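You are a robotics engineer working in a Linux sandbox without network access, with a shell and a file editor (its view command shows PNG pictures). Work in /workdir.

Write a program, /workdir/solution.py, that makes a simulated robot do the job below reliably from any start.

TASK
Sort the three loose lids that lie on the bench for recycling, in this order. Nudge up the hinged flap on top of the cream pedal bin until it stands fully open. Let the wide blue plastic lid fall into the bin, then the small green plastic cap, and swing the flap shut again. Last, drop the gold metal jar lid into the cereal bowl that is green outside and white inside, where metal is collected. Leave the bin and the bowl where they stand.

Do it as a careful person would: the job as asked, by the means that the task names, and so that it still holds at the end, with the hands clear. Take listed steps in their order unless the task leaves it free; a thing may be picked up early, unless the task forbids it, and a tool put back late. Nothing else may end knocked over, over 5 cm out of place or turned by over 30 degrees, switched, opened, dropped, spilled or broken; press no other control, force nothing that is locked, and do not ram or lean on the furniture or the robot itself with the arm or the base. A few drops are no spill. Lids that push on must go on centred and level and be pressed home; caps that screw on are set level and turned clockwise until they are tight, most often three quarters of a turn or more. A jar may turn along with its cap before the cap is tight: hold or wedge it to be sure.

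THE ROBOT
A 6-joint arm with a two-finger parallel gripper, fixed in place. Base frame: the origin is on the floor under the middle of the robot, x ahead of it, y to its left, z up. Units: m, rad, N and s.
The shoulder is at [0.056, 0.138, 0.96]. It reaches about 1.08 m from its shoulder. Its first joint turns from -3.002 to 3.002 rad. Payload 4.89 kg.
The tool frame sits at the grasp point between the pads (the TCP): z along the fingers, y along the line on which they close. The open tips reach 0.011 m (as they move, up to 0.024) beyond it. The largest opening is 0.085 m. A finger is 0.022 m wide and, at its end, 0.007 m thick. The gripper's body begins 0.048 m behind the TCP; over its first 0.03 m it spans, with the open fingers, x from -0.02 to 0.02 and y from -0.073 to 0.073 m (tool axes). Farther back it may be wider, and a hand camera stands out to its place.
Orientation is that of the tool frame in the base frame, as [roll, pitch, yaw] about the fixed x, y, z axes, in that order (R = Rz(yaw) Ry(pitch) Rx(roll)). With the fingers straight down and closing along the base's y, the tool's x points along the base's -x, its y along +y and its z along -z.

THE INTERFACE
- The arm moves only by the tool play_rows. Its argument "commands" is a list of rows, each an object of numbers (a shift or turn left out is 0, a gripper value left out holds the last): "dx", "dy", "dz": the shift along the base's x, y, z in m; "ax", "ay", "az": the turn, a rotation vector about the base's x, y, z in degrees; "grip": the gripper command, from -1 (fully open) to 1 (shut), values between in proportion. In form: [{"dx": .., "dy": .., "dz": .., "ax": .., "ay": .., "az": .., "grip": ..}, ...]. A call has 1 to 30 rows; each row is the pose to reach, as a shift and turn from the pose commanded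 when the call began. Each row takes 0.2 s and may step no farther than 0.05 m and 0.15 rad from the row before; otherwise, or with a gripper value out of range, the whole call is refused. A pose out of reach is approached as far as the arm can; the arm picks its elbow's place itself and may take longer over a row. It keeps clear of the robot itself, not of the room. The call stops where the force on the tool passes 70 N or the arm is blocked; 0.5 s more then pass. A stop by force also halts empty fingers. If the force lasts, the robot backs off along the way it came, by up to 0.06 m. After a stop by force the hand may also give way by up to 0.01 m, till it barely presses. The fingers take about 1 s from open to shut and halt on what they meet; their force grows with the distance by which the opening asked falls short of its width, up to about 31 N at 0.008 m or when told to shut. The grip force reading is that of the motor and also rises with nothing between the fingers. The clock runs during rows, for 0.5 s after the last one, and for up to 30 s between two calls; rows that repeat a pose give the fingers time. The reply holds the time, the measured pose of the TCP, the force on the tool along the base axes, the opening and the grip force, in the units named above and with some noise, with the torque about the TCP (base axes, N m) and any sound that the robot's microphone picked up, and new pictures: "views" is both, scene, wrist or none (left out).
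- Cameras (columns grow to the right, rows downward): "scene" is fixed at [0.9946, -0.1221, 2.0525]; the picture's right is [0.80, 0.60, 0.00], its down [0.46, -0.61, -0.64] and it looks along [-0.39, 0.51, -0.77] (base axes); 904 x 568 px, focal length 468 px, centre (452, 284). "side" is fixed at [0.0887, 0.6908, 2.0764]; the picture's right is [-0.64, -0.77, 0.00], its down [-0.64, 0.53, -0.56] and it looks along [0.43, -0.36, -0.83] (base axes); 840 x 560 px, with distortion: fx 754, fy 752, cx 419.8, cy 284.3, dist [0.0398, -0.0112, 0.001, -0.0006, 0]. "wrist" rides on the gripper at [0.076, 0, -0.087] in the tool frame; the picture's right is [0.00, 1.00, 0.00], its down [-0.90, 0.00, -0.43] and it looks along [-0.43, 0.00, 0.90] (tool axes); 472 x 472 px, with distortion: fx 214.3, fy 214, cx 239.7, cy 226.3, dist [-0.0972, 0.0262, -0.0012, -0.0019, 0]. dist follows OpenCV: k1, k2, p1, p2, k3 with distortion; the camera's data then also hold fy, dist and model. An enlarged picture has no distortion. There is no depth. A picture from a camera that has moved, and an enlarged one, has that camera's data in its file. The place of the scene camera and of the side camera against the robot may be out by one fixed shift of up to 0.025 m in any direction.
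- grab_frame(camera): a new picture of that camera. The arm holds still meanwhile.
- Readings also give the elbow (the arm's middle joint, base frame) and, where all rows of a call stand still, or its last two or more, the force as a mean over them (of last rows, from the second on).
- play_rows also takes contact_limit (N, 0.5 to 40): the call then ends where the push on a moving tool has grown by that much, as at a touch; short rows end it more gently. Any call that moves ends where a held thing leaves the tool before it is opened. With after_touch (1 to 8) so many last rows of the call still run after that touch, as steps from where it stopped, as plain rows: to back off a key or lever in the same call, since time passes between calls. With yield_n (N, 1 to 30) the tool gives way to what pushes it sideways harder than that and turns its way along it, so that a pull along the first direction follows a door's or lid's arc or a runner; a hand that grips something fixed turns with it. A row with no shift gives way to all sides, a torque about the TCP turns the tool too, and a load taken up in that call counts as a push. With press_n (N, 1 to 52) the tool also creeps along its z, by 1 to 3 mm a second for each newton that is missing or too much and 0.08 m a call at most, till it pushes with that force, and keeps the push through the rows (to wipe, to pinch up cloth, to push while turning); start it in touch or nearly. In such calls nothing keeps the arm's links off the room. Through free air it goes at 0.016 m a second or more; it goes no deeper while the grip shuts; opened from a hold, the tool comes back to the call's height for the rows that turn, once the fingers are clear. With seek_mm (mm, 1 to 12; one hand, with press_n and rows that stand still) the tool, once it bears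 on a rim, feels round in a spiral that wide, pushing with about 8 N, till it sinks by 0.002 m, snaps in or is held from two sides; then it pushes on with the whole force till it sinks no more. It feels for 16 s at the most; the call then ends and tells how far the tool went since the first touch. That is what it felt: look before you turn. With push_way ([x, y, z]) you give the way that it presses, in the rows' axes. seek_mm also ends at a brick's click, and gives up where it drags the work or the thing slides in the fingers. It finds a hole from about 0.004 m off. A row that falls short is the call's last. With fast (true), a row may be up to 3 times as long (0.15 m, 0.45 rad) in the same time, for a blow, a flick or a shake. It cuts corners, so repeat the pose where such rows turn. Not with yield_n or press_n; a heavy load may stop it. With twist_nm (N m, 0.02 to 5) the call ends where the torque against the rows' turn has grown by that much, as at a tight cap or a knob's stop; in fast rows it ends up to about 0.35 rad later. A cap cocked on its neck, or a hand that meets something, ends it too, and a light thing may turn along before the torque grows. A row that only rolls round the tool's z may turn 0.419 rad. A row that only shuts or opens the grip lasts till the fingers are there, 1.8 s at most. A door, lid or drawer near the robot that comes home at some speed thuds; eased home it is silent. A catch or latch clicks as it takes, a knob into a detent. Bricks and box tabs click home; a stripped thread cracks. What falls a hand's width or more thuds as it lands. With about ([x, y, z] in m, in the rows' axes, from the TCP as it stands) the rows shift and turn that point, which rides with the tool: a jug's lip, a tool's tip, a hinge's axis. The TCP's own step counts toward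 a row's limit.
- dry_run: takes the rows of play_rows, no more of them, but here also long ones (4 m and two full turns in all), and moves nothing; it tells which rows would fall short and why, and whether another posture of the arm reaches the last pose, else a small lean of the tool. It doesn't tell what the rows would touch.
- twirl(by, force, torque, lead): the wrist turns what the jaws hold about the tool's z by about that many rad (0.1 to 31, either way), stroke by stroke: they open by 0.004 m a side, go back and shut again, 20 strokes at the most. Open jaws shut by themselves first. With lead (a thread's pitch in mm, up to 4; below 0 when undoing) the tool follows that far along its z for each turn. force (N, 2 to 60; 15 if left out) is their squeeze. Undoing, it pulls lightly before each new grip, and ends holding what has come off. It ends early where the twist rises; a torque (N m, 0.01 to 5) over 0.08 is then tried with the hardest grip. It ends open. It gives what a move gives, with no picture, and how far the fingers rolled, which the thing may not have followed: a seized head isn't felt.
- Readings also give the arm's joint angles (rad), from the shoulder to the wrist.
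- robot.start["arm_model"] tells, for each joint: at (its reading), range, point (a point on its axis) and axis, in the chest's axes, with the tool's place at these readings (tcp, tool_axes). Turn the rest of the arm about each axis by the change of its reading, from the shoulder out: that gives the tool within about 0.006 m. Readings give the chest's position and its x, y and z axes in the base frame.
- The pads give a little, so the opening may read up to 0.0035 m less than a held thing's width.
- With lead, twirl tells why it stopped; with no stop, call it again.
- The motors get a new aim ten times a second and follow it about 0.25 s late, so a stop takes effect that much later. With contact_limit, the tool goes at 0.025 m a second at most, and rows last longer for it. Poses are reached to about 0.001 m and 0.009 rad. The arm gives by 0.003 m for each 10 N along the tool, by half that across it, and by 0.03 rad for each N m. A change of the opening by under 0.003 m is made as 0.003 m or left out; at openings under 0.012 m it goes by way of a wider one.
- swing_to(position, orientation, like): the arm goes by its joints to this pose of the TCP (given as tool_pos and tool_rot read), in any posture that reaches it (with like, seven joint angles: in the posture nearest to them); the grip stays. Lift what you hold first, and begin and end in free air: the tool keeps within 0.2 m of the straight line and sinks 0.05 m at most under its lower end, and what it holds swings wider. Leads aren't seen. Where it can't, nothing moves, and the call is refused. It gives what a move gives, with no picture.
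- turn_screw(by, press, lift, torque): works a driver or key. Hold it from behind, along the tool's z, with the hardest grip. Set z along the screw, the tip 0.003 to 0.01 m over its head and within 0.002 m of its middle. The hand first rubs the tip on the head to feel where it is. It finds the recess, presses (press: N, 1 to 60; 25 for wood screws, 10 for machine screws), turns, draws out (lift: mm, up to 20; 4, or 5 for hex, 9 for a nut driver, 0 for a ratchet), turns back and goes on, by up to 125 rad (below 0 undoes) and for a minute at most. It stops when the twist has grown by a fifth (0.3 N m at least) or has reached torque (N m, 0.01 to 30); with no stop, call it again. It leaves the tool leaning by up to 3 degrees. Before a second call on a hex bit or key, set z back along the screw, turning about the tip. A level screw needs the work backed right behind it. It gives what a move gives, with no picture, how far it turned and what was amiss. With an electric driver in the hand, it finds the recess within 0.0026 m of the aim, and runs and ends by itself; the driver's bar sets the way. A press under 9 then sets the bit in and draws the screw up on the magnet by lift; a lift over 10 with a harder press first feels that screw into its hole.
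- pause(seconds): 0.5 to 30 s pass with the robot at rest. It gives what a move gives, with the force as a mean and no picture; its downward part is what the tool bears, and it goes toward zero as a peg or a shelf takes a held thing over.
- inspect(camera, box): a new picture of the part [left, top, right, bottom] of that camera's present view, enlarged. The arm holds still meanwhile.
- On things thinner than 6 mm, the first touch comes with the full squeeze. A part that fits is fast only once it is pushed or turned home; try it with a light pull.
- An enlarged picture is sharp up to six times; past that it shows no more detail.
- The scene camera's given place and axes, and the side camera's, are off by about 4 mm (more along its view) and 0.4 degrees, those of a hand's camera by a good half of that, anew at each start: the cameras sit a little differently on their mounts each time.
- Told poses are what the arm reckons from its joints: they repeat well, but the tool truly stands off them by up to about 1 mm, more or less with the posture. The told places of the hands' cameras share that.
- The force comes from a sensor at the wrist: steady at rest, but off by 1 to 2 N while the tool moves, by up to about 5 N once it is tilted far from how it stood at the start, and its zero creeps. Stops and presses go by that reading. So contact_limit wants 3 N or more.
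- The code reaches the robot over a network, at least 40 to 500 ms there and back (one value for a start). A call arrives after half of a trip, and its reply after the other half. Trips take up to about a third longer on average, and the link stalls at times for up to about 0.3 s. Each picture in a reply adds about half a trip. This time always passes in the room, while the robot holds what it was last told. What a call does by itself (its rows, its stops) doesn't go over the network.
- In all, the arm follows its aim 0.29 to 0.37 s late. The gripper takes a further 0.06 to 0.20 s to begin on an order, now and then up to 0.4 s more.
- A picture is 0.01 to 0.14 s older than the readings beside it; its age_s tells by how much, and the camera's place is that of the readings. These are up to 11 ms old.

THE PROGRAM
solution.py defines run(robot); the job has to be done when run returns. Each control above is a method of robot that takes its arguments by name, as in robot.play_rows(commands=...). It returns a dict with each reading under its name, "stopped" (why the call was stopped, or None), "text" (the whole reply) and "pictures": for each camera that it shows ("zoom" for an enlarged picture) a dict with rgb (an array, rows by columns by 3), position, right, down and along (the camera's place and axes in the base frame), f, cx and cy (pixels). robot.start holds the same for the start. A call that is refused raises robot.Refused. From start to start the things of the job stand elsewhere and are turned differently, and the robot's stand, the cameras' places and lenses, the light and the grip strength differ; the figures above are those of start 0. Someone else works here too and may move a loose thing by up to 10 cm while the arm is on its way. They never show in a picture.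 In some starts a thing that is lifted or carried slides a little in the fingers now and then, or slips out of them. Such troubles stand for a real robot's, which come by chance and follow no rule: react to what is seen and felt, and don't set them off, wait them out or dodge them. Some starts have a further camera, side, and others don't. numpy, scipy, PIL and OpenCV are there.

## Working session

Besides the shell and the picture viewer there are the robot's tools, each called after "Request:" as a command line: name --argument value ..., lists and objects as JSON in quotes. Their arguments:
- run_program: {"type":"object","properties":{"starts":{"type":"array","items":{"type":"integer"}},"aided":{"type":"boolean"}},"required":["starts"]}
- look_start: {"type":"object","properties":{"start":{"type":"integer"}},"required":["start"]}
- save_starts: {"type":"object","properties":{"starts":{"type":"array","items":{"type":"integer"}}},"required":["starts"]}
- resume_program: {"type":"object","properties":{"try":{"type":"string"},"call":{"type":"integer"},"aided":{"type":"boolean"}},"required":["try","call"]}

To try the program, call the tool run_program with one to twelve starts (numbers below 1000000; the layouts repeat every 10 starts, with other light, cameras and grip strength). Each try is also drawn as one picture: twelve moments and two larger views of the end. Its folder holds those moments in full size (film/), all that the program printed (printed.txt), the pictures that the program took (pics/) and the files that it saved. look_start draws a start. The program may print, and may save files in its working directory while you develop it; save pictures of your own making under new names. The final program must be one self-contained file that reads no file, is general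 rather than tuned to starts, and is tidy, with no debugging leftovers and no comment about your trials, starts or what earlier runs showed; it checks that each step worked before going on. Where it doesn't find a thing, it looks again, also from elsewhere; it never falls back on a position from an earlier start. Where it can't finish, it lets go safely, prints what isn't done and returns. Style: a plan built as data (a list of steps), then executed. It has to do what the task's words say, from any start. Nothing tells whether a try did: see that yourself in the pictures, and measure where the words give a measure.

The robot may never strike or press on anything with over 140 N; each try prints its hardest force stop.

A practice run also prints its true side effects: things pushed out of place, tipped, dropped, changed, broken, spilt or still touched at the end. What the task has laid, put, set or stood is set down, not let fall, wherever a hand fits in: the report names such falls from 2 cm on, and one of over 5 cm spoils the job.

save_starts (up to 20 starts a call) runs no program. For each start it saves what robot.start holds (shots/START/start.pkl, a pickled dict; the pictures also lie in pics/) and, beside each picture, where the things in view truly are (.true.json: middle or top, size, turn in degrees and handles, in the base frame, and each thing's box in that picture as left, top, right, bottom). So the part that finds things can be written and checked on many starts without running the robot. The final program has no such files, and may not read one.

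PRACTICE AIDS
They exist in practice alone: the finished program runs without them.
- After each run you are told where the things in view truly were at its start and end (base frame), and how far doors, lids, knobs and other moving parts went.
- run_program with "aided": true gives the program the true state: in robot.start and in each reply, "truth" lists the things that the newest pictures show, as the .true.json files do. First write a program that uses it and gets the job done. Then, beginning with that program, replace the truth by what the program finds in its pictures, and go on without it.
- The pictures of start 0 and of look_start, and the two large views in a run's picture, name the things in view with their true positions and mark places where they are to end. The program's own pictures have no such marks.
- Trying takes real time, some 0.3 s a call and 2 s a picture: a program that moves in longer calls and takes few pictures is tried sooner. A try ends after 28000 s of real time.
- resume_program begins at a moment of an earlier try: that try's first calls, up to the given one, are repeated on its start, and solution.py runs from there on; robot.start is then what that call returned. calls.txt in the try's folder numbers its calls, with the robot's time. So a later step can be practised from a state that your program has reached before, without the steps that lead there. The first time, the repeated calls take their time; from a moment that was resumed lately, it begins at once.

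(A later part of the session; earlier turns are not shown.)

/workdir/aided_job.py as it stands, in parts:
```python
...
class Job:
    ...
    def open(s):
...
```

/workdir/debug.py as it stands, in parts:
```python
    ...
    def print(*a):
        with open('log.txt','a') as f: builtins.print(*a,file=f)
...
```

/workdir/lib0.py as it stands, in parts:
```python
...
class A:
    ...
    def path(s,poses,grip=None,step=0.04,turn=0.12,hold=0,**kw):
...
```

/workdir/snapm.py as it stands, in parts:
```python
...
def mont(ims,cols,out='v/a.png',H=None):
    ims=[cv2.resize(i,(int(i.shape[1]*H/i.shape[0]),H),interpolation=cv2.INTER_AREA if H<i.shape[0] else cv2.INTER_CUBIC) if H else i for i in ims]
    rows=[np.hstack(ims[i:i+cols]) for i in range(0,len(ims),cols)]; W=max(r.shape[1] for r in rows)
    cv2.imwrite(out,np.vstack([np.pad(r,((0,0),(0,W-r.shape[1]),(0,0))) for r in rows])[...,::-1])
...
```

```bash
cd /workdir && sed -n 860,1279p solution.py
```

```text
        return (1.5 * (np.linalg.norm(rot[:, 2] - wanted) + max(flatness - 0.35, 0) + likeness)
                + 30 * (0.02 - grasp.play) + 0.1 * (not grasp.straight_down))

    def risk(grasp):
        q = arm.joints(*map(np.array, zip(*(grasp.pose(*stage) for stage in stages))))
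        if arm.excess(q, spare=0.03).max() > 0 or np.abs(np.diff(q, axis=0)).max() > 0.7:
            return np.inf
        centres, radii = arm.balls(q, grasp.opening)
        body, carried = slice(Arm.FINGER_BALLS, None), centres[2:, :2].mean(1)
        gap = min(room.gaps(centres, radii, -1.0).min(), room.gaps(carried, 0.4 * lid.diameter, -1.0).min())
        if (room.gaps(centres[:, body], radii[body], 0.0).min() < 0.003 or gap < -0.012
                or planner.gap(q[-1], grasp.opening) < Planner.LEAST_GAP):
            return np.inf
        in_the_way = clutter.met_by(centres[:3, :Arm.HAND_BALLS], radii[:Arm.HAND_BALLS]).max()
        return in_the_way + 100 * max(0.012 - gap, 0) + abs(q[0, 5]) / 40

    if sighting.on_edge:
        lines = [((lid.height, lid.diameter)[i % 2], bearing(sighting.axis) + i * np.pi / 2) for i in range(4)]
    else:
        lines = [(lid.diameter, closing) for closing in np.radians(np.arange(0, 360, 12))]
    options = itertools.product(lines, range(-54, 55, 18), (0.02, 0.011), (True, False))
    grasps = [Grasp(sighting.place, *line, *rest) for line, *rest in options]
    best, least = None, np.inf
    for cost, grasp in sorted(zip(map(dislike, grasps), grasps), key=lambda pair: pair[0]):
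        if cost < least and (cost := cost + risk(grasp)) < least:
            best, least = grasp, cost
    if best is None:
        raise Trouble("the %s lies where the hand cannot take it" % lid.name)
    return best


# ---------------------------------------------------------------- looking for things

class Scout:
    """Finds things: a glimpse in any view gives a lead, and a close look with the hand camera settles it."""

    CLEAR_SIGHT = unit([-0.2, 0.0, 1.0])  # in tool axes: well inside the hand camera's view, and past the fingers

    def __init__(self, hand):
        self.hand, self.robot, self.planner = hand, hand.robot, hand.planner
        self.arm, self.room = hand.arm, hand.planner.room
        self.last_seen = {}
        self.look_alikes = defaultdict(list)  # places of what resembled a lid while the lid lay elsewhere

    def view(self, camera="wrist"):
        return View(self.robot.grab_frame(camera=camera)["pictures"][camera], self.room.bench)

    def view_from(self, poses):
        """The hand camera's view from the first of the poses that the arm can take, if any."""
        pose = self.planner.first_usable(poses, self.hand.opening, self.hand.load)
        if pose is None:
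            return None
        self.hand.travel(pose)
        return self.view()

    def look_at(self, target, distance, slants=(0, 12, 24, 36, 48), asides=(0, 45, -45, 90, -90)):
        """A view of the target, clear of the bin and if possible of the bowl, at the first slant that will do."""
        room, outward = self.room, self.arm.outward(target)
        sights = [leaning(turn(UP, aside) @ outward, slant)[:, 2] for slant in slants for aside in asides]
        if room.bowl is not None and not room.in_bowl(target):
            sights.sort(key=lambda s: flat_distance(target + s * BOWL_HEIGHT / s[2], room.bowl) < BOWL_RADIUS + 0.025)

        def poses():
            for sight in sights:
                if room.to_bin(target - np.outer(np.linspace(0.3, 1, 12), sight * distance)).min() > 0.01:
                    for roll, lean in itertools.product((0, 50, -50, 100, -100), (0, 15, 30)):
                        rot = leaning(outward, lean, roll)
                        if sight @ rot @ self.CLEAR_SIGHT > 0.95:
                            yield target - sight * distance - rot @ HAND_CAMERA, rot

        return self.view_from(poses())

    def look_from_sides(self, target):
        """Slanted views of the target from the left and from the right, as far as they can be had."""
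        views = (self.look_at(target, 0.35, (28, 36, 20, 45), side * np.array([90, 65, 40])) for side in (1, -1))
        return [view for view in views if view]

    def look_at_bin(self, foot):
        room = self.room
        if room.bin is None or flat_distance(foot, room.bin) > 0.015:
            room.bin, room.bench = Bin(*foot, room.bin.yaw if room.bin else 0.0), foot[2]
        stands = ((30, 0.17, 0.53), (30, 0.14, 0.52), (30, 0.21, 0.53), (40, 0.17, 0.53), (40, 0.25, 0.53))
        return self.view_from((foot - level(bearing(foot)) * short + UP * height, leaning(self.arm.outward(foot), lean))
                              for lean, short, height in stands)

    def sweep(self):
        """Views from as high as the hand is, with the whole arm turned to either side."""
        home = self.hand.joints
        return (self.view_from([self.arm.pose(home + [pan, 0, 0, 0, 0, 0])]) for pan in (-0.4, 0.4, -0.8, 0.8))

    def survey(self, place):
        """Views from high over the place and its surroundings."""
        outward = level(bearing(place))
        for out, left in ((0, 0), (0.22, 0), (0.1, -0.25), (0.1, 0.25), (0.3, -0.25), (0.3, 0.25), (0.1, -0.5)):
            spot = place + outward * out + np.cross(UP, outward) * left
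            yield self.look_at(np.array([*spot[:2], self.room.bench]), 0.46)

    def search(self, name, known, further_views, spot, look, likely, sure):
        """Looks closely at the known place, then at what any camera shows now, then at what the further views show.

        Returns the first sighting that is sure, or else the best that is more than likely, and its view.
        """
        def best_first(*views):
            sightings = (s for view in views if view for s in spot(view) if s.score >= likely)
            return sorted(sightings, key=lambda s: -s.score)

        def batches():
            yield [] if known is None else [known]
            yield [s.place for s in best_first(*map(self.view, self.robot.start["pictures"]))]
            for view in further_views():
                yield [s.place for s in best_first(view)]

        tried, best, best_score = [], None, (2 * likely + sure) / 3
        for leads in batches():
            while leads:
                place = leads.pop(0)
                if all(flat_distance(place, old) > 0.035 for old in tried):
                    tried.append(place)
                    view = look(place)
                    sightings = best_first(view)
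                    for sighting in sightings:
                        if sighting.score > best_score and flat_distance(sighting.place, place) <= 0.035:
                            best, best_score = (sighting, view), sighting.score
                    if best_score >= sure:
                        return best
                    leads = [s.place for s in sightings] + leads
        if best is None:
            raise Missing("the %s is nowhere to be seen" % name)
        return best

    def find_bin(self):
        """Places the bin, and tells from its mouth whether the flap is up."""
        room, known = self.room, self.room.bin
        sighting, view = self.search("bin", known and known.foot, self.sweep, spot_bin, self.look_at_bin, 0.4, 0.42)
        shut = mouth_darkness(view, sighting.place) < 0.5
        if known and np.linalg.norm(sighting.place - known.foot) < 0.015:
            room.bin = Bin(*(sighting.place + 2 * known.foot) / 3, known.yaw)
        else:
            room.bin = spot_front(view, sighting.place, shut)
        room.bench, room.flap = room.bin.z, 0.0 if shut else FLAP_OPEN

    def find_bowl(self):
        room = self.room
        sighting, _ = self.search("bowl", room.bowl, lambda: self.survey(room.bin.foot), spot_bowl,
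                                  lambda foot: self.look_at(foot + UP * 0.05, 0.3, (36, 45, 24, 54)), 0.3, 0.33)
        room.bowl = sighting.place

    def sees_in_bin(self, lid):
        view = self.look_at(self.room.bin.foot + UP * BIN_HEIGHT, 0.17, (0, 12))
        return view is not None and lies_in_bin(view, lid, self.room.bin)

    def sightings(self, lid, view):
        """What may be the lid in the view; where a look-alike stands, only what surely is."""
        return [s for s in spot_lid(view, lid, self.room) if s.score >= lid.sure_score
                or all(flat_distance(s.place, other) > 0.05 for other in self.look_alikes[lid])]

    def find_lid(self, lid):
        """A sighting of the lid from above, and its view."""
        near, seen = self.last_seen.get(lid), []
        middle = (self.room.bin.foot + self.room.bowl) / 2 if near is None else near

        def spot(view):
            sightings = self.sightings(lid, view)
            seen.extend(s.place for s in sightings)
            return sightings

        sighting, view = self.search(lid.name, near, lambda: self.survey(middle), spot,
                                     lambda place: self.look_at(place, 0.35), 0.2, lid.sure_score)
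        self.last_seen[lid] = sighting.place
        if sighting.score >= lid.sure_score:
            self.look_alikes[lid] += [place for place in seen if flat_distance(place, sighting.place) > 0.08]
        return sighting, view


# ---------------------------------------------------------------- the job

class Job:
    """The steps of the job. Each checks its result, raises Trouble if it is amiss, and can then be taken again."""

    def __init__(self, robot):
        self.arm, self.room = Arm(robot.start), Room()
        self.planner = Planner(self.arm, self.room)
        self.hand = Hand(robot, self.planner)
        self.scout = Scout(self.hand)
        self.grasp = None  # the latest
        self.failed_grasps = []
        self.reached_for = set()
        self.gripped = None  # the lid that was last in the fingers
        self.doubts = []

    def rise(self):
        """Straight up from the starting pose, and the hand camera tipped toward the bench."""
        hand = self.hand
        tops = (hand.pos + UP * height for height in np.arange(0.2, 0, -0.02))
        top = next((top for top in tops if self.arm.excess(self.arm.joints(top, hand.rot)) == 0), hand.pos)
        hand.move([(top, hand.rot)])
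        hand.move([(top, leaning(self.arm.outward(top), 30))])

    def find_things(self):
        self.scout.find_bin()
        self.scout.find_bowl()

    # The flap

    def sight_tab(self):
        """Corrects the bin's height by its shut tab, or the flap's angle by its raised one."""
        room, view = self.room, self.scout.view()
        found, score = (spot_open_tab if room.flap else spot_shut_tab)(view, room.bin)
        if score < 0.2:
            raise Trouble("the flap's tab is not where it should be")
        if room.flap:
            room.flap = found
        else:
            room.bin = room.bin._replace(z=room.bin.z + 0.6 * found)

    @contextmanager
    def fork_on_tab(self, raising):
        """Slips the fingers round the tab, and off it again afterwards."""
        hand, room = self.hand, self.room
        fork = choose_fork(self.arm, room, raising)
        hand.set_opening(Fork.OPENING)
        hand.travel(fork.pose(room.flap, Fork.BACK))
        self.sight_tab()
        fork = fork._replace(bin=room.bin)
        hand.move([fork.pose(room.flap, Fork.BACK)], 0.01)
        with hand.venture(Fork.BACK):
            hand.move([fork.pose(room.flap)], 0.004, contact_limit=4)
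            yield fork

    def open_flap(self):
        hand, room = self.hand, self.room
        self.scout.find_bin()
        with self.fork_on_tab(raising=True) as fork:
            nearly = FLAP_OPEN - 1
            for start, end, step in ((0, 10, 0.008), (10, 85, 0.016), (85, nearly, 0.007)):
                if room.flap < end:
                    hand.move(fork.arc(max(start, room.flap), end), step)
            room.flap = FLAP_OPEN
            stop = self.feel_for_stop(fork, nearly)
            hand.move([fork.pose(stop - 2)], 0.005)
        self.sight_tab()
        if room.flap < FLAP_OPEN - 3:
            raise Trouble("the flap did not stay fully open")

    def feel_for_stop(self, fork, start):
        """Nudges the flap on by half a degree at a time, and returns the fork's angle when it pushes back."""
        free = self.hand.rest()
        for angle in np.arange(start + 0.5, FLAP_OPEN + 7, 0.5):
            self.hand.move([fork.pose(angle)])
            if (free - self.hand.rest()) @ turn(fork.bin.axis, angle) @ UP > 1.7:
                return angle
        raise Trouble("the flap's stop was not felt")

    def shut_flap(self):
        room = self.room
        self.scout.find_bin()
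        if room.flap:
            with self.fork_on_tab(raising=False) as fork:
                for start, end, step in ((room.flap, 65, 0.008), (65, 9, 0.016), (9, 0, 0.003)):
                    self.hand.move(fork.arc(start, end), step)
                room.flap = 0.0
            self.sight_tab()

    # The lids

    def pick(self, lid, lean, sighting, view):
        """Comes down to the lid, looks again from close by, and takes it if it still lies as it did.

        A lid that was missed or dropped may lie among other things, so these are first seen from the sides too.
        """
        hand, views = self.hand, [view]
        if lid in self.reached_for:
            views += self.scout.look_from_sides(sighting.place)
        self.reached_for.add(lid)
        try:
            for _ in range(3):
                clutter = Clutter(lid, sighting, views)
                self.grasp = grasp = choose_grasp(self.planner, lid, sighting, clutter, lean, self.failed_grasps)
                above = grasp.pose(Grasp.BACK, Grasp.RISE)
                hand.set_opening(grasp.opening)
                hand.travel(above)
                with hand.venture(0.0 if grasp.straight_down else Grasp.BACK, above[0][2]):
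                    hand.move([grasp.pose(Grasp.BACK)], 0.005, contact_limit=6)
                    closer = max(self.scout.sightings(lid, self.scout.view()), key=lambda s: s.score, default=None)
                    if closer is None or closer.score < 0.25:
                        raise Trouble("the %s is no longer in front of the hand" % lid.name)
                    if closer.agrees(sighting):
                        self.close_on(lid, grasp._replace(place=closer.place), closer.on_edge)
                        break
                    sighting = closer
            if not hand.load:
                raise Trouble("the %s did not come up with the hand" % lid.name)
        except Trouble:
            if self.grasp:
                self.failed_grasps.append(self.grasp)
            raise

    def close_on(self, lid, grasp, on_edge):
        """Feels for the ground beside a flat lid, lifts the tips by as much as they swing forward, and grips."""
        hand = self.hand
        hand.move([grasp.pose(Grasp.BACK)], 0.01)
        if not (hand.follow([grasp.pose(0.007)], 0.004, contact_limit=5)
                and hand.follow([grasp.pose(0 if on_edge else -0.028)], 0.002, contact_limit=5)):
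            swing = (tip_reach(grasp.width) - tip_reach(grasp.opening)) * grasp.rot[:, 2] @ grasp.way_in
            hand.move([(hand.pos - grasp.way_in * (swing + 0.003), hand.rot)], 0.005)
        hand.set_opening(grasp.width - 0.014)
        if abs(hand.opening - grasp.width) > 0.005:
            missed = hand.opening
            hand.set_opening(grasp.opening)
            raise Trouble("the fingers closed to %.3f m, not on the %s" % (missed, lid.name))
        hand.load, hand.last_held_at, self.gripped = lid.diameter / 2, hand.pos, lid

    def into_bin(self, lid):
        hand, room = self.hand, self.room
        if not hand.load:
            hand.set_opening(FULL_OPENING)
            fell_at_bin = self.gripped is lid and flat_distance(hand.last_held_at, room.bin) < BIN_RADIUS + 0.02
            if fell_at_bin and self.scout.sees_in_bin(lid):
                return
            try:
                self.pick(lid, 54, *self.scout.find_lid(lid))
            except Missing:
                if not fell_at_bin:
                    raise
                self.doubts.append("the %s fell over the bin, and is seen neither in it nor on the bench" % lid.name)
                return
        mouth = room.bin.foot + room.bin.front * 0.02 + UP * BIN_HEIGHT
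        view = self.scout.view_from((mouth + UP * height, rot)
                                    for rot in hand.attitudes(mouth) for height in (0.06, 0.08, 0.1))
        if view is None or mouth_darkness(view, room.bin.foot) < 0.6:
            self.scout.find_bin()
            raise Trouble("the bin's mouth is not under the hand")
        hand.set_opening(FULL_OPENING)
        landed = hand.heard("thud")
        hand.rest(1.0)
        if not (landed or hand.heard("thud")):
            raise Trouble("the %s was not heard to land" % lid.name)

    def into_bowl(self, lid):
        hand, room = self.hand, self.room
        if not hand.load:
            hand.set_opening(FULL_OPENING)
            self.scout.find_bowl()
            sighting, view = self.scout.find_lid(lid)
            if room.in_bowl(sighting.place):
                return
            self.pick(lid, 25, sighting, view)
        opening = min(hand.opening + 0.012, FULL_OPENING)
        for rot, height in itertools.product(hand.attitudes(room.bowl), (0.04, 0.05, 0.06, 0.07, 0.085)):
            above, inside = (room.bowl + UP * 0.2, rot), (room.bowl + UP * height, rot)
            if self.planner.usable(above, opening) and self.planner.usable(inside, opening, least=0.005, floor=0):
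                break
        else:
            raise Trouble("the hand cannot reach into the bowl")
        hand.travel(above)
        bowl, = spot_bowl(self.scout.view())
        if bowl.score < 0.27 or flat_distance(bowl.place, room.bowl) > 0.015:  # moved, or hidden by the lid
            self.scout.find_bowl()
            if flat_distance(room.bowl, above[0]) > 0.015:
                raise Trouble("the bowl has been moved")
            hand.travel(above)
        self.set_down(inside, opening)
        hand.set_opening(FULL_OPENING)
        self.scout.last_seen[lid] = room.bowl
        self.scout.find_bowl()
        if not room.in_bowl(self.scout.find_lid(lid)[0].place):
            raise Trouble("the %s is not in the bowl" % lid.name)

    def set_down(self, pose, opening):
        """Lowers what is held to the pose, or until it touches, lets go and comes back up."""
        hand = self.hand
        with hand.venture(0.0, hand.pos[2]):
            hand.follow([pose], 0.005, contact_limit=5)
            hand.set_opening(opening)

    def let_go(self):
        """Puts a lid that is still held back where it was taken from."""
        if self.hand.load:
            grasp = self.grasp
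            self.hand.travel(grasp.pose(0, Grasp.BACK + Grasp.RISE))
            self.set_down(grasp.pose(0, -0.01), grasp.opening)


Step = namedtuple("Step", "words action things", defaults=[()])
PLAN = [
    Step("raise the hand", Job.rise),
    Step("find the bin and the bowl", Job.find_things),
    Step("open the flap fully", Job.open_flap),
    Step("let the blue lid fall into the bin", Job.into_bin, [BLUE_LID]),
    Step("let the green cap fall into the bin", Job.into_bin, [GREEN_CAP]),
    Step("shut the flap", Job.shut_flap),
    Step("drop the gold lid into the bowl", Job.into_bowl, [GOLD_LID]),
]
LET_GO = Step("let go safely", Job.let_go)
TRIES = 8


def run(robot):
    job = Job(robot)

    def succeeds(step):
        for _ in range(TRIES):
            try:
                step.action(job, *step.things)
                return True
            except (Trouble, robot.Refused) as trouble:
                print("Trying to %s: %s." % (step.words, trouble))
                job.hand.rest(2.0)
        return False

    not_done = list(PLAN)
    while not_done and succeeds(not_done[0]):
        not_done.pop(0)
    if not_done:
        succeeds(LET_GO)
        print("Not done: %s." % "; ".join(step.words for step in not_done))
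    if job.doubts:
        print("Not confirmed: %s." % "; ".join(job.doubts))
    if not (not_done or job.doubts):
        print("All steps are done.")
```

```bash
cd /workdir && cut -c1-260 runs/035_start423/calls.txt | head -120; ls runs/035_start423/pics | grep png | tr '\n' ' '
```

```text
1 2.0 s play_rows
2 3.7 s play_rows
3 3.9 s grab_frame
4 4.1 s grab_frame
5 4.3 s grab_frame
6 12.9 s play_rows
7 13.1 s grab_frame
8 16.5 s grab_frame
9 16.7 s grab_frame
10 16.9 s grab_frame
11 23.0 s play_rows
12 23.1 s grab_frame
13 27.9 s play_rows
14 28.1 s grab_frame
15 32.5 s play_rows
16 36.8 s play_rows
17 37.0 s grab_frame
18 38.0 s play_rows
19 42.2 s play_rows
20 44.1 s play_rows
21 49.5 s play_rows
22 51.5 s play_rows
23 52.7 s pause
24 53.6 s play_rows
25 54.9 s pause
26 55.9 s play_rows
27 57.1 s pause
28 58.1 s play_rows
29 59.3 s pause
30 60.3 s play_rows
31 61.5 s pause
32 62.5 s play_rows
33 63.7 s pause
34 64.7 s play_rows
35 65.9 s pause
36 66.9 s play_rows
37 68.1 s pause
38 69.1 s play_rows
39 70.3 s pause
40 71.5 s play_rows
41 73.2 s play_rows
42 73.4 s grab_frame
43 75.2 s play_rows
44 75.3 s grab_frame
45 75.5 s grab_frame
46 75.8 s grab_frame
47 81.6 s play_rows
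48 81.7 s grab_frame
49 82.9 s play_rows
50 87.6 s play_rows
51 92.0 s play_rows
52 95.9 s play_rows
53 99.9 s play_rows
54 100.1 s grab_frame
55 101.2 s play_rows
56 104.7 s play_rows
57 108.1 s play_rows
58 109.2 s play_rows
59 110.8 s play_rows
60 114.8 s play_rows
61 119.2 s play_rows
62 123.2 s play_rows
63 123.3 s grab_frame
64 124.8 s play_rows
65 126.4 s pause
66 127.4 s play_rows
67 127.5 s grab_frame
68 127.7 s grab_frame
69 127.9 s grab_frame
70 132.6 s play_rows
71 136.3 s play_rows
72 136.5 s grab_frame
73 138.2 s play_rows
74 141.7 s play_rows
75 144.9 s play_rows
76 148.8 s play_rows
77 152.8 s play_rows
78 153.1 s grab_frame
79 154.2 s play_rows
80 157.8 s play_rows
81 161.0 s play_rows
82 162.1 s play_rows
83 163.5 s play_rows
84 165.9 s play_rows
85 170.2 s play_rows
86 172.8 s pause
87 174.8 s play_rows
88 178.4 s play_rows
89 181.6 s play_rows
90 181.8 s grab_frame
91 185.4 s play_rows
92 185.6 s grab_frame
93 188.2 s play_rows
94 192.0 s play_rows
95 195.7 s play_rows
96 199.7 s play_rows
97 203.7 s play_rows
98 203.8 s grab_frame
99 204.8 s play_rows
100 208.4 s play_rows
101 211.7 s play_rows
102 212.9 s play_rows
103 214.4 s play_rows
104 217.1 s play_rows
105 221.1 s play_rows
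106 223.8 s pause
107 225.5 s play_rows
108 229.7 s play_rows
109 229.9 s grab_frame
110 233.6 s play_rows
111 233.7 s grab_frame
112 236.0 s play_rows
113 239.6 s play_rows
114 243.1 s play_rows
115 247.3 s play_rows
116 251.2 s play_rows
117 251.4 s grab_frame
118 252.5 s play_rows
119 256.0 s play_rows
120 258.8 s play_rows
000_scene.png 000_side.png 000_wrist.png 003_scene.png 004_wrist.png 005_side.png 008_wrist.png 009_scene.png 010_wrist.png 011_side.png 014_wrist.png 016_wrist.png 021_wrist.png 052_wrist.png 054_scene.png 055_wrist.png 056_side.png 059_wrist.png 067_wrist.png 080_wrist.png 084_scene.png 085_wrist.png 086_side.png 090_wrist.png 098_wrist.png 113_wrist.png 115_wrist.png 123_wrist.png 136_wrist.png 138_wrist.png 145_wrist.png 156_wrist.png 160_wrist.png 165_wrist.png 173_wrist.png 177_wrist.png 178_scene.png 179_wrist.png 180_side.png 182_wrist.png 187_wrist.png 196_wrist.png 204_wrist.png 206_wrist.png 
```

View /workdir/runs/035_start423/film.png

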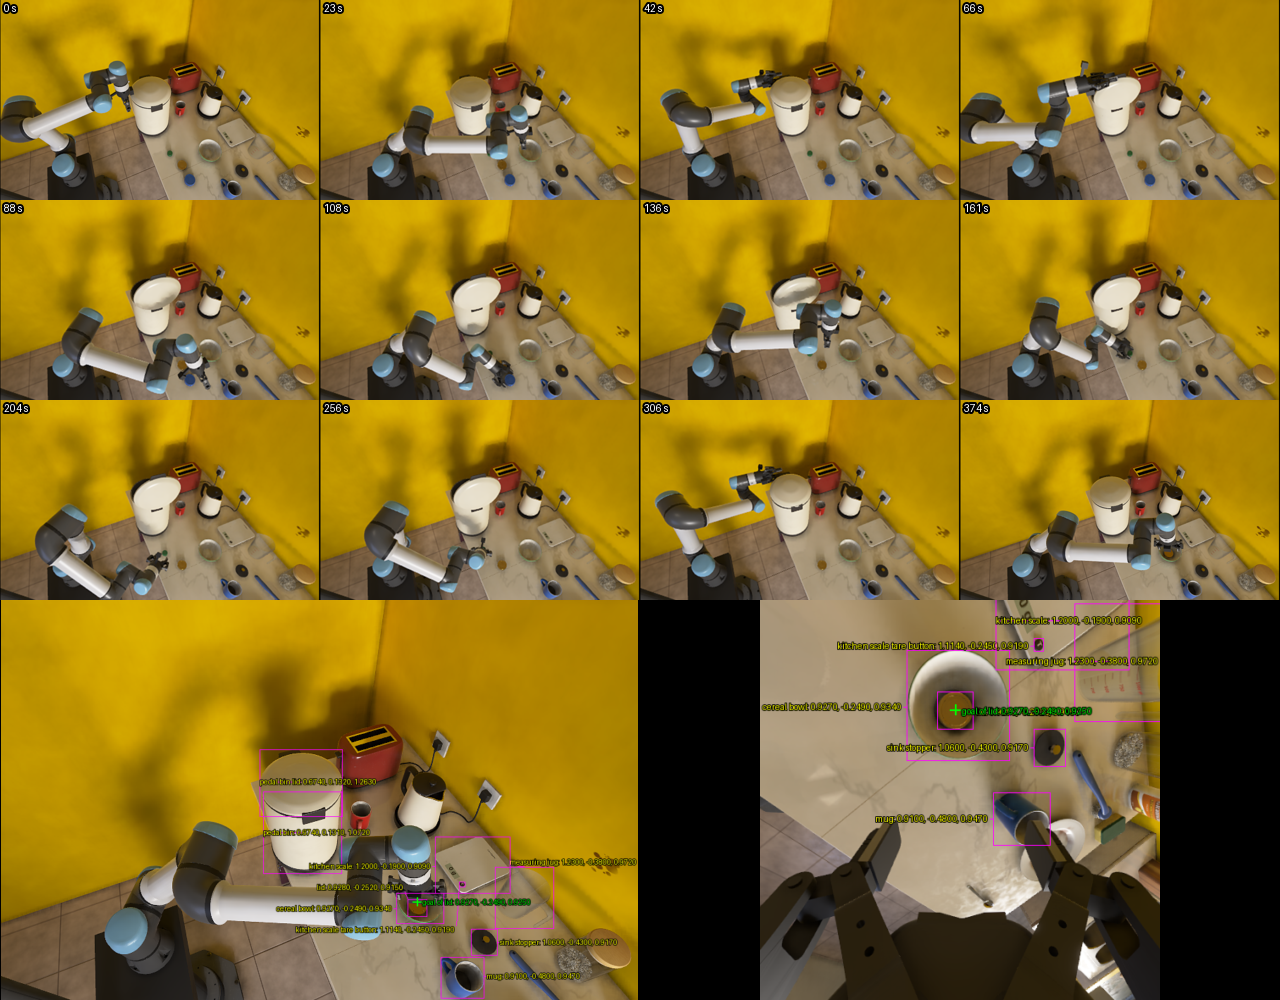

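```bash
cd /workdir && cat snapm.py slips.py | head -80; for s in 423 424 426 427 428; do echo "== $s"; ls runs/035_start$s/pics | grep png | tr '\n' ' '; echo; ls runs/035_start$s/film | tr '\n' ' '; echo; done
```

```text
import sys,glob,pickle,cv2,numpy as np
def snaps(pat):
    fs=sorted(glob.glob(f'runs/007_start0/snap_*_{pat}.pkl')+glob.glob(f'runs/008_start*/snap_*_{pat}.pkl'))
    return [(f,pickle.load(open(f,'rb'))) for f in fs]
def mont(ims,cols,out='v/a.png',H=None):
    ims=[cv2.resize(i,(int(i.shape[1]*H/i.shape[0]),H),interpolation=cv2.INTER_AREA if H<i.shape[0] else cv2.INTER_CUBIC) if H else i for i in ims]
    rows=[np.hstack(ims[i:i+cols]) for i in range(0,len(ims),cols)]; W=max(r.shape[1] for r in rows)
    cv2.imwrite(out,np.vstack([np.pad(r,((0,0),(0,W-r.shape[1]),(0,0))) for r in rows])[...,::-1])
if __name__=='__main__':
    ims=[]
    for f,s in snaps(sys.argv[1]):
        im=np.ascontiguousarray(s['pic']['rgb']).copy(); cv2.putText(im,f.split('/')[1][-6:]+f.split('/')[2][4:-10],(4,14),0,.45,(255,0,255),1); ims.append(im)
    mont(ims,int(sys.argv[2]),sys.argv[4] if len(sys.argv)>4 else 'v/a.png',int(sys.argv[3]))
import glob,re,collections,numpy as np
tab=collections.defaultdict(list); per=collections.defaultdict(list)
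for f in sorted(glob.glob('runs/*/log.txt')):
    if f[5:8]<'011': continue
    L=open(f).read().split('\n'); g=None
    for i,l in enumerate(L):
        m=re.search(r'choose_grasp (\[.*\]) w(\S+) cl(\S+) tilt(\S+)',l)
        if m: g=m.groups()
        m=re.search(r'(\S+) grip (\[.*\]) (\S+)',l)
        if m and g and abs(float(m.group(3))-float(g[1]))<.005:
            nxt=next((x for x in L[i+1:] if x.strip()),''); real='left the tool; the' in nxt or ('stopped in row' in nxt and 'left' in nxt)
            p=np.array(eval(m.group(2)))
            tab[g[1],abs(int(g[3]))].append(real); per[f[5:-8]].append(real)
            if real:
                q=np.array(eval(re.search(r'\[[^]]*\]',nxt).group(0)))
                print(f[5:-8],g[1:],'z %.3f w %s'%(p[2],m.group(3)),'after %.1f s, %.2f m up'%(float(nxt.split()[0])-float(m.group(1)),q[2]-p[2]))
for k in sorted(tab): print(k,sum(tab[k]),len(tab[k]))
print({k:''.join('.S'[x] for x in v) for k,v in per.items() if any(v)}, len(per))
== 423
000_scene.png 000_side.png 000_wrist.png 003_scene.png 004_wrist.png 005_side.png 008_wrist.png 009_scene.png 010_wrist.png 011_side.png 014_wrist.png 016_wrist.png 021_wrist.png 052_wrist.png 054_scene.png 055_wrist.png 056_side.png 059_wrist.png 067_wrist.png 080_wrist.png 084_scene.png 085_wrist.png 086_side.png 090_wrist.png 098_wrist.png 113_wrist.png 115_wrist.png 123_wrist.png 136_wrist.png 138_wrist.png 145_wrist.png 156_wrist.png 160_wrist.png 165_wrist.png 173_wrist.png 177_wrist.png 178_scene.png 179_wrist.png 180_side.png 182_wrist.png 187_wrist.png 196_wrist.png 204_wrist.png 206_wrist.png 
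00_0s.png 01_23s.png 02_42s.png 03_66s.png 04_88s.png 05_108s.png 06_136s.png 07_161s.png 08_204s.png 09_256s.png 10_306s.png 11_374s.png 
== 424
000_scene.png 000_side.png 000_wrist.png 003_scene.png 004_wrist.png 005_side.png 008_wrist.png 009_scene.png 010_wrist.png 011_side.png 014_wrist.png 016_wrist.png 020_wrist.png 056_wrist.png 058_scene.png 059_wrist.png 060_side.png 063_wrist.png 071_wrist.png 087_wrist.png 091_wrist.png 095_wrist.png 101_wrist.png 112_wrist.png 117_scene.png 118_wrist.png 119_side.png 122_wrist.png 130_wrist.png 140_wrist.png 146_wrist.png 151_wrist.png 159_wrist.png 163_wrist.png 164_scene.png 165_wrist.png 166_side.png 168_wrist.png 174_wrist.png 182_wrist.png 190_wrist.png 193_wrist.png 
00_0s.png 01_17s.png 02_44s.png 03_60s.png 04_83s.png 05_105s.png 06_135s.png 07_164s.png 08_199s.png 09_237s.png 10_297s.png 11_331s.png 
== 426
000_scene.png 000_side.png 000_wrist.png 003_scene.png 004_wrist.png 005_side.png 008_wrist.png 009_scene.png 010_wrist.png 011_side.png 014_wrist.png 017_wrist.png 021_wrist.png 047_wrist.png 050_scene.png 051_wrist.png 052_side.png 056_wrist.png 063_wrist.png 074_wrist.png 079_scene.png 080_wrist.png 081_side.png 083_wrist.png 090_wrist.png 104_wrist.png 106_wrist.png 108_wrist.png 114_wrist.png 124_wrist.png 128_wrist.png 133_wrist.png 141_wrist.png 145_wrist.png 146_scene.png 147_wrist.png 148_side.png 150_wrist.png 156_wrist.png 165_wrist.png 173_wrist.png 175_wrist.png 
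00_0s.png 01_17s.png 02_43s.png 03_60s.png 04_71s.png 05_95s.png 06_115s.png 07_144s.png 08_175s.png 09_214s.png 10_257s.png 11_295s.png 
== 427
000_scene.png 000_side.png 000_wrist.png 003_scene.png 004_wrist.png 005_side.png 008_wrist.png 009_scene.png 010_wrist.png 011_side.png 014_wrist.png 017_wrist.png 021_wrist.png 056_wrist.png 059_scene.png 060_wrist.png 061_side.png 064_wrist.png 070_wrist.png 082_wrist.png 087_scene.png 088_wrist.png 089_side.png 093_wrist.png 101_wrist.png 111_wrist.png 116_wrist.png 121_wrist.png 129_wrist.png 134_wrist.png 135_scene.png 136_wrist.png 137_side.png 139_wrist.png 145_wrist.png 157_wrist.png 159_wrist.png 162_wrist.png 165_wrist.png 169_wrist.png 174_wrist.png 183_wrist.png 191_wrist.png 193_wrist.png 
00_0s.png 01_18s.png 02_42s.png 03_61s.png 04_78s.png 05_100s.png 06_122s.png 07_146s.png 08_184s.png 09_213s.png 10_268s.png 11_315s.png 
== 428
000_scene.png 000_side.png 000_wrist.png 003_scene.png 004_wrist.png 005_side.png 008_wrist.png 009_scene.png 010_wrist.png 011_side.png 014_wrist.png 017_wrist.png 021_wrist.png 052_wrist.png 055_scene.png 056_wrist.png 057_side.png 061_wrist.png 068_wrist.png 079_wrist.png 084_scene.png 085_wrist.png 086_side.png 088_wrist.png 095_wrist.png 105_wrist.png 110_wrist.png 115_wrist.png 123_wrist.png 127_wrist.png 128_scene.png 129_wrist.png 130_side.png 132_wrist.png 138_wrist.png 151_wrist.png 153_wrist.png 155_wrist.png 157_wrist.png 160_wrist.png 165_wrist.png 174_wrist.png 182_wrist.png 184_wrist.png 
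00_0s.png 01_20s.png 02_47s.png 03_67s.png 04_85s.png 05_105s.png 06_133s.png 07_155s.png 08_201s.png 09_230s.png 10_292s.png 11_342s.png 
```

```bash
cd /workdir && python3 - <<'E'
import re
for s in (423,424,426,427,428):
    L=[l.split() for l in open(f'runs/035_start{s}/calls.txt')]
    t=[float(l[1]) for l in L]; n=[l[3] for l in L]
    d=[0]+[b-a for a,b in zip(t,t[1:])]
    for i in range(len(L)):
        if n[i]=='pause' and d[i]>2.2:
            print(s,'call',i+1,' '.join('%s:%.1f'%(n[j][:5],d[j]) for j in range(i-8,i+1)))
E
python3 slips.py | tail -40
python3 - <<'E'
import cv2,sys
sys.path.insert(0,'/workdir')
import numpy as np
from snapm import mont
P={423:[80,156,160],424:[112,140,146],426:[74,124,128],427:[82,111,116],428:[79,105,110]}
ims=[]
for k in range(3):
  for s,v in P.items():
    im=cv2.imread(f'/workdir/runs/035_start{s}/pics/{v[k]:03d}_wrist.png')[...,::-1].copy()
    cv2.putText(im,f'{s} {v[k]}',(4,20),0,.7,(255,0,255),2); ims.append(im)
mont(ims,5,'/workdir/v/a.png',330)
E
```

```text
423 call 86 grab_:0.3 play_:1.1 play_:3.6 play_:3.2 play_:1.1 play_:1.4 play_:2.4 play_:4.3 pause:2.6
423 call 106 grab_:0.1 play_:1.0 play_:3.6 play_:3.3 play_:1.2 play_:1.5 play_:2.7 play_:4.0 pause:2.7
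424 call 66 grab_:0.0 play_:1.0 play_:3.4 play_:3.3 play_:1.1 play_:1.5 play_:1.8 play_:6.1 pause:2.6
426 call 79 grab_:0.2 play_:1.0 play_:3.5 play_:3.0 play_:1.2 play_:1.5 play_:3.9 play_:1.0 pause:2.7
427 call 126 grab_:0.0 play_:1.1 play_:3.5 play_:2.6 play_:1.1 play_:1.5 play_:2.8 play_:2.8 pause:2.5
428 call 119 grab_:0.3 play_:1.4 play_:3.7 play_:2.7 play_:1.3 play_:1.7 play_:3.6 play_:1.5 pause:2.8
011_start22 ('0.037', '120', '0') z 0.925 w 0.0361 after 6.9 s, 0.50 m up
013_start3 ('0.066', '45', '0') z 0.921 w 0.0656 after 3.4 s, 0.21 m up
014_start3 ('0.066', '45', '0') z 0.921 w 0.0643 after 1.7 s, 0.09 m up
016_start41 ('0.061', '12', '-18') z 0.924 w 0.0605 after 3.4 s, 0.20 m up
016_start45 ('0.037', '264', '36') z 0.927 w 0.0363 after 6.3 s, 0.35 m up
016_start47 ('0.066', '252', '36') z 0.924 w 0.0641 after 6.6 s, 0.34 m up
018_start3 ('0.037', '228', '54') z 0.923 w 0.0358 after 1.7 s, 0.06 m up
018_start3 ('0.037', '264', '36') z 0.928 w 0.0365 after 5.9 s, 0.32 m up
018_start5 ('0.066', '288', '54') z 0.922 w 0.0655 after 5.8 s, 0.33 m up
023_start204 ('0.037', '264', '54') z 0.923 w 0.0364 after 3.3 s, 0.17 m up
024_start100 ('0.037', '264', '54') z 0.924 w 0.0363 after 4.1 s, 0.20 m up
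024_start100 ('0.037', '96', '-18') z 0.929 w 0.0363 after 4.0 s, 0.22 m up
024_start101 ('0.066', '204', '36') z 0.924 w 0.0656 after 3.5 s, 0.22 m up
027_start113 ('0.037', '228', '54') z 0.923 w 0.036 after 2.6 s, 0.12 m up
032_start100 ('0.061', '96', '-18') z 0.925 w 0.0605 after 3.2 s, 0.17 m up
('0.018', 15) 0 1
('0.037', 0) 1 25
('0.037', 18) 1 2
('0.037', 30) 0 2
('0.037', 36) 2 24
('0.037', 54) 4 50
('0.061', 0) 0 13
('0.061', 15) 0 1
('0.061', 18) 2 68
('0.061', 36) 0 7
('0.061', 54) 0 3
('0.066', 0) 2 18
('0.066', 15) 0 14
('0.066', 18) 0 7
('0.066', 36) 2 27
('0.066', 45) 0 2
('0.066', 54) 1 44
{'011_start22': '.S', '013_start3': '...S.....', '014_start3': '.....S.......', '016_start41': '..S.', '016_start45': '.S..', '016_start47': 'S...', '018_start3': '.SS..', '018_start5': 'S...', '023_start204': '.S....', '024_start100': '.SS.', '024_start101': 'S', '027_start113': '.S..', '032_start100': 'S......'} 83
```

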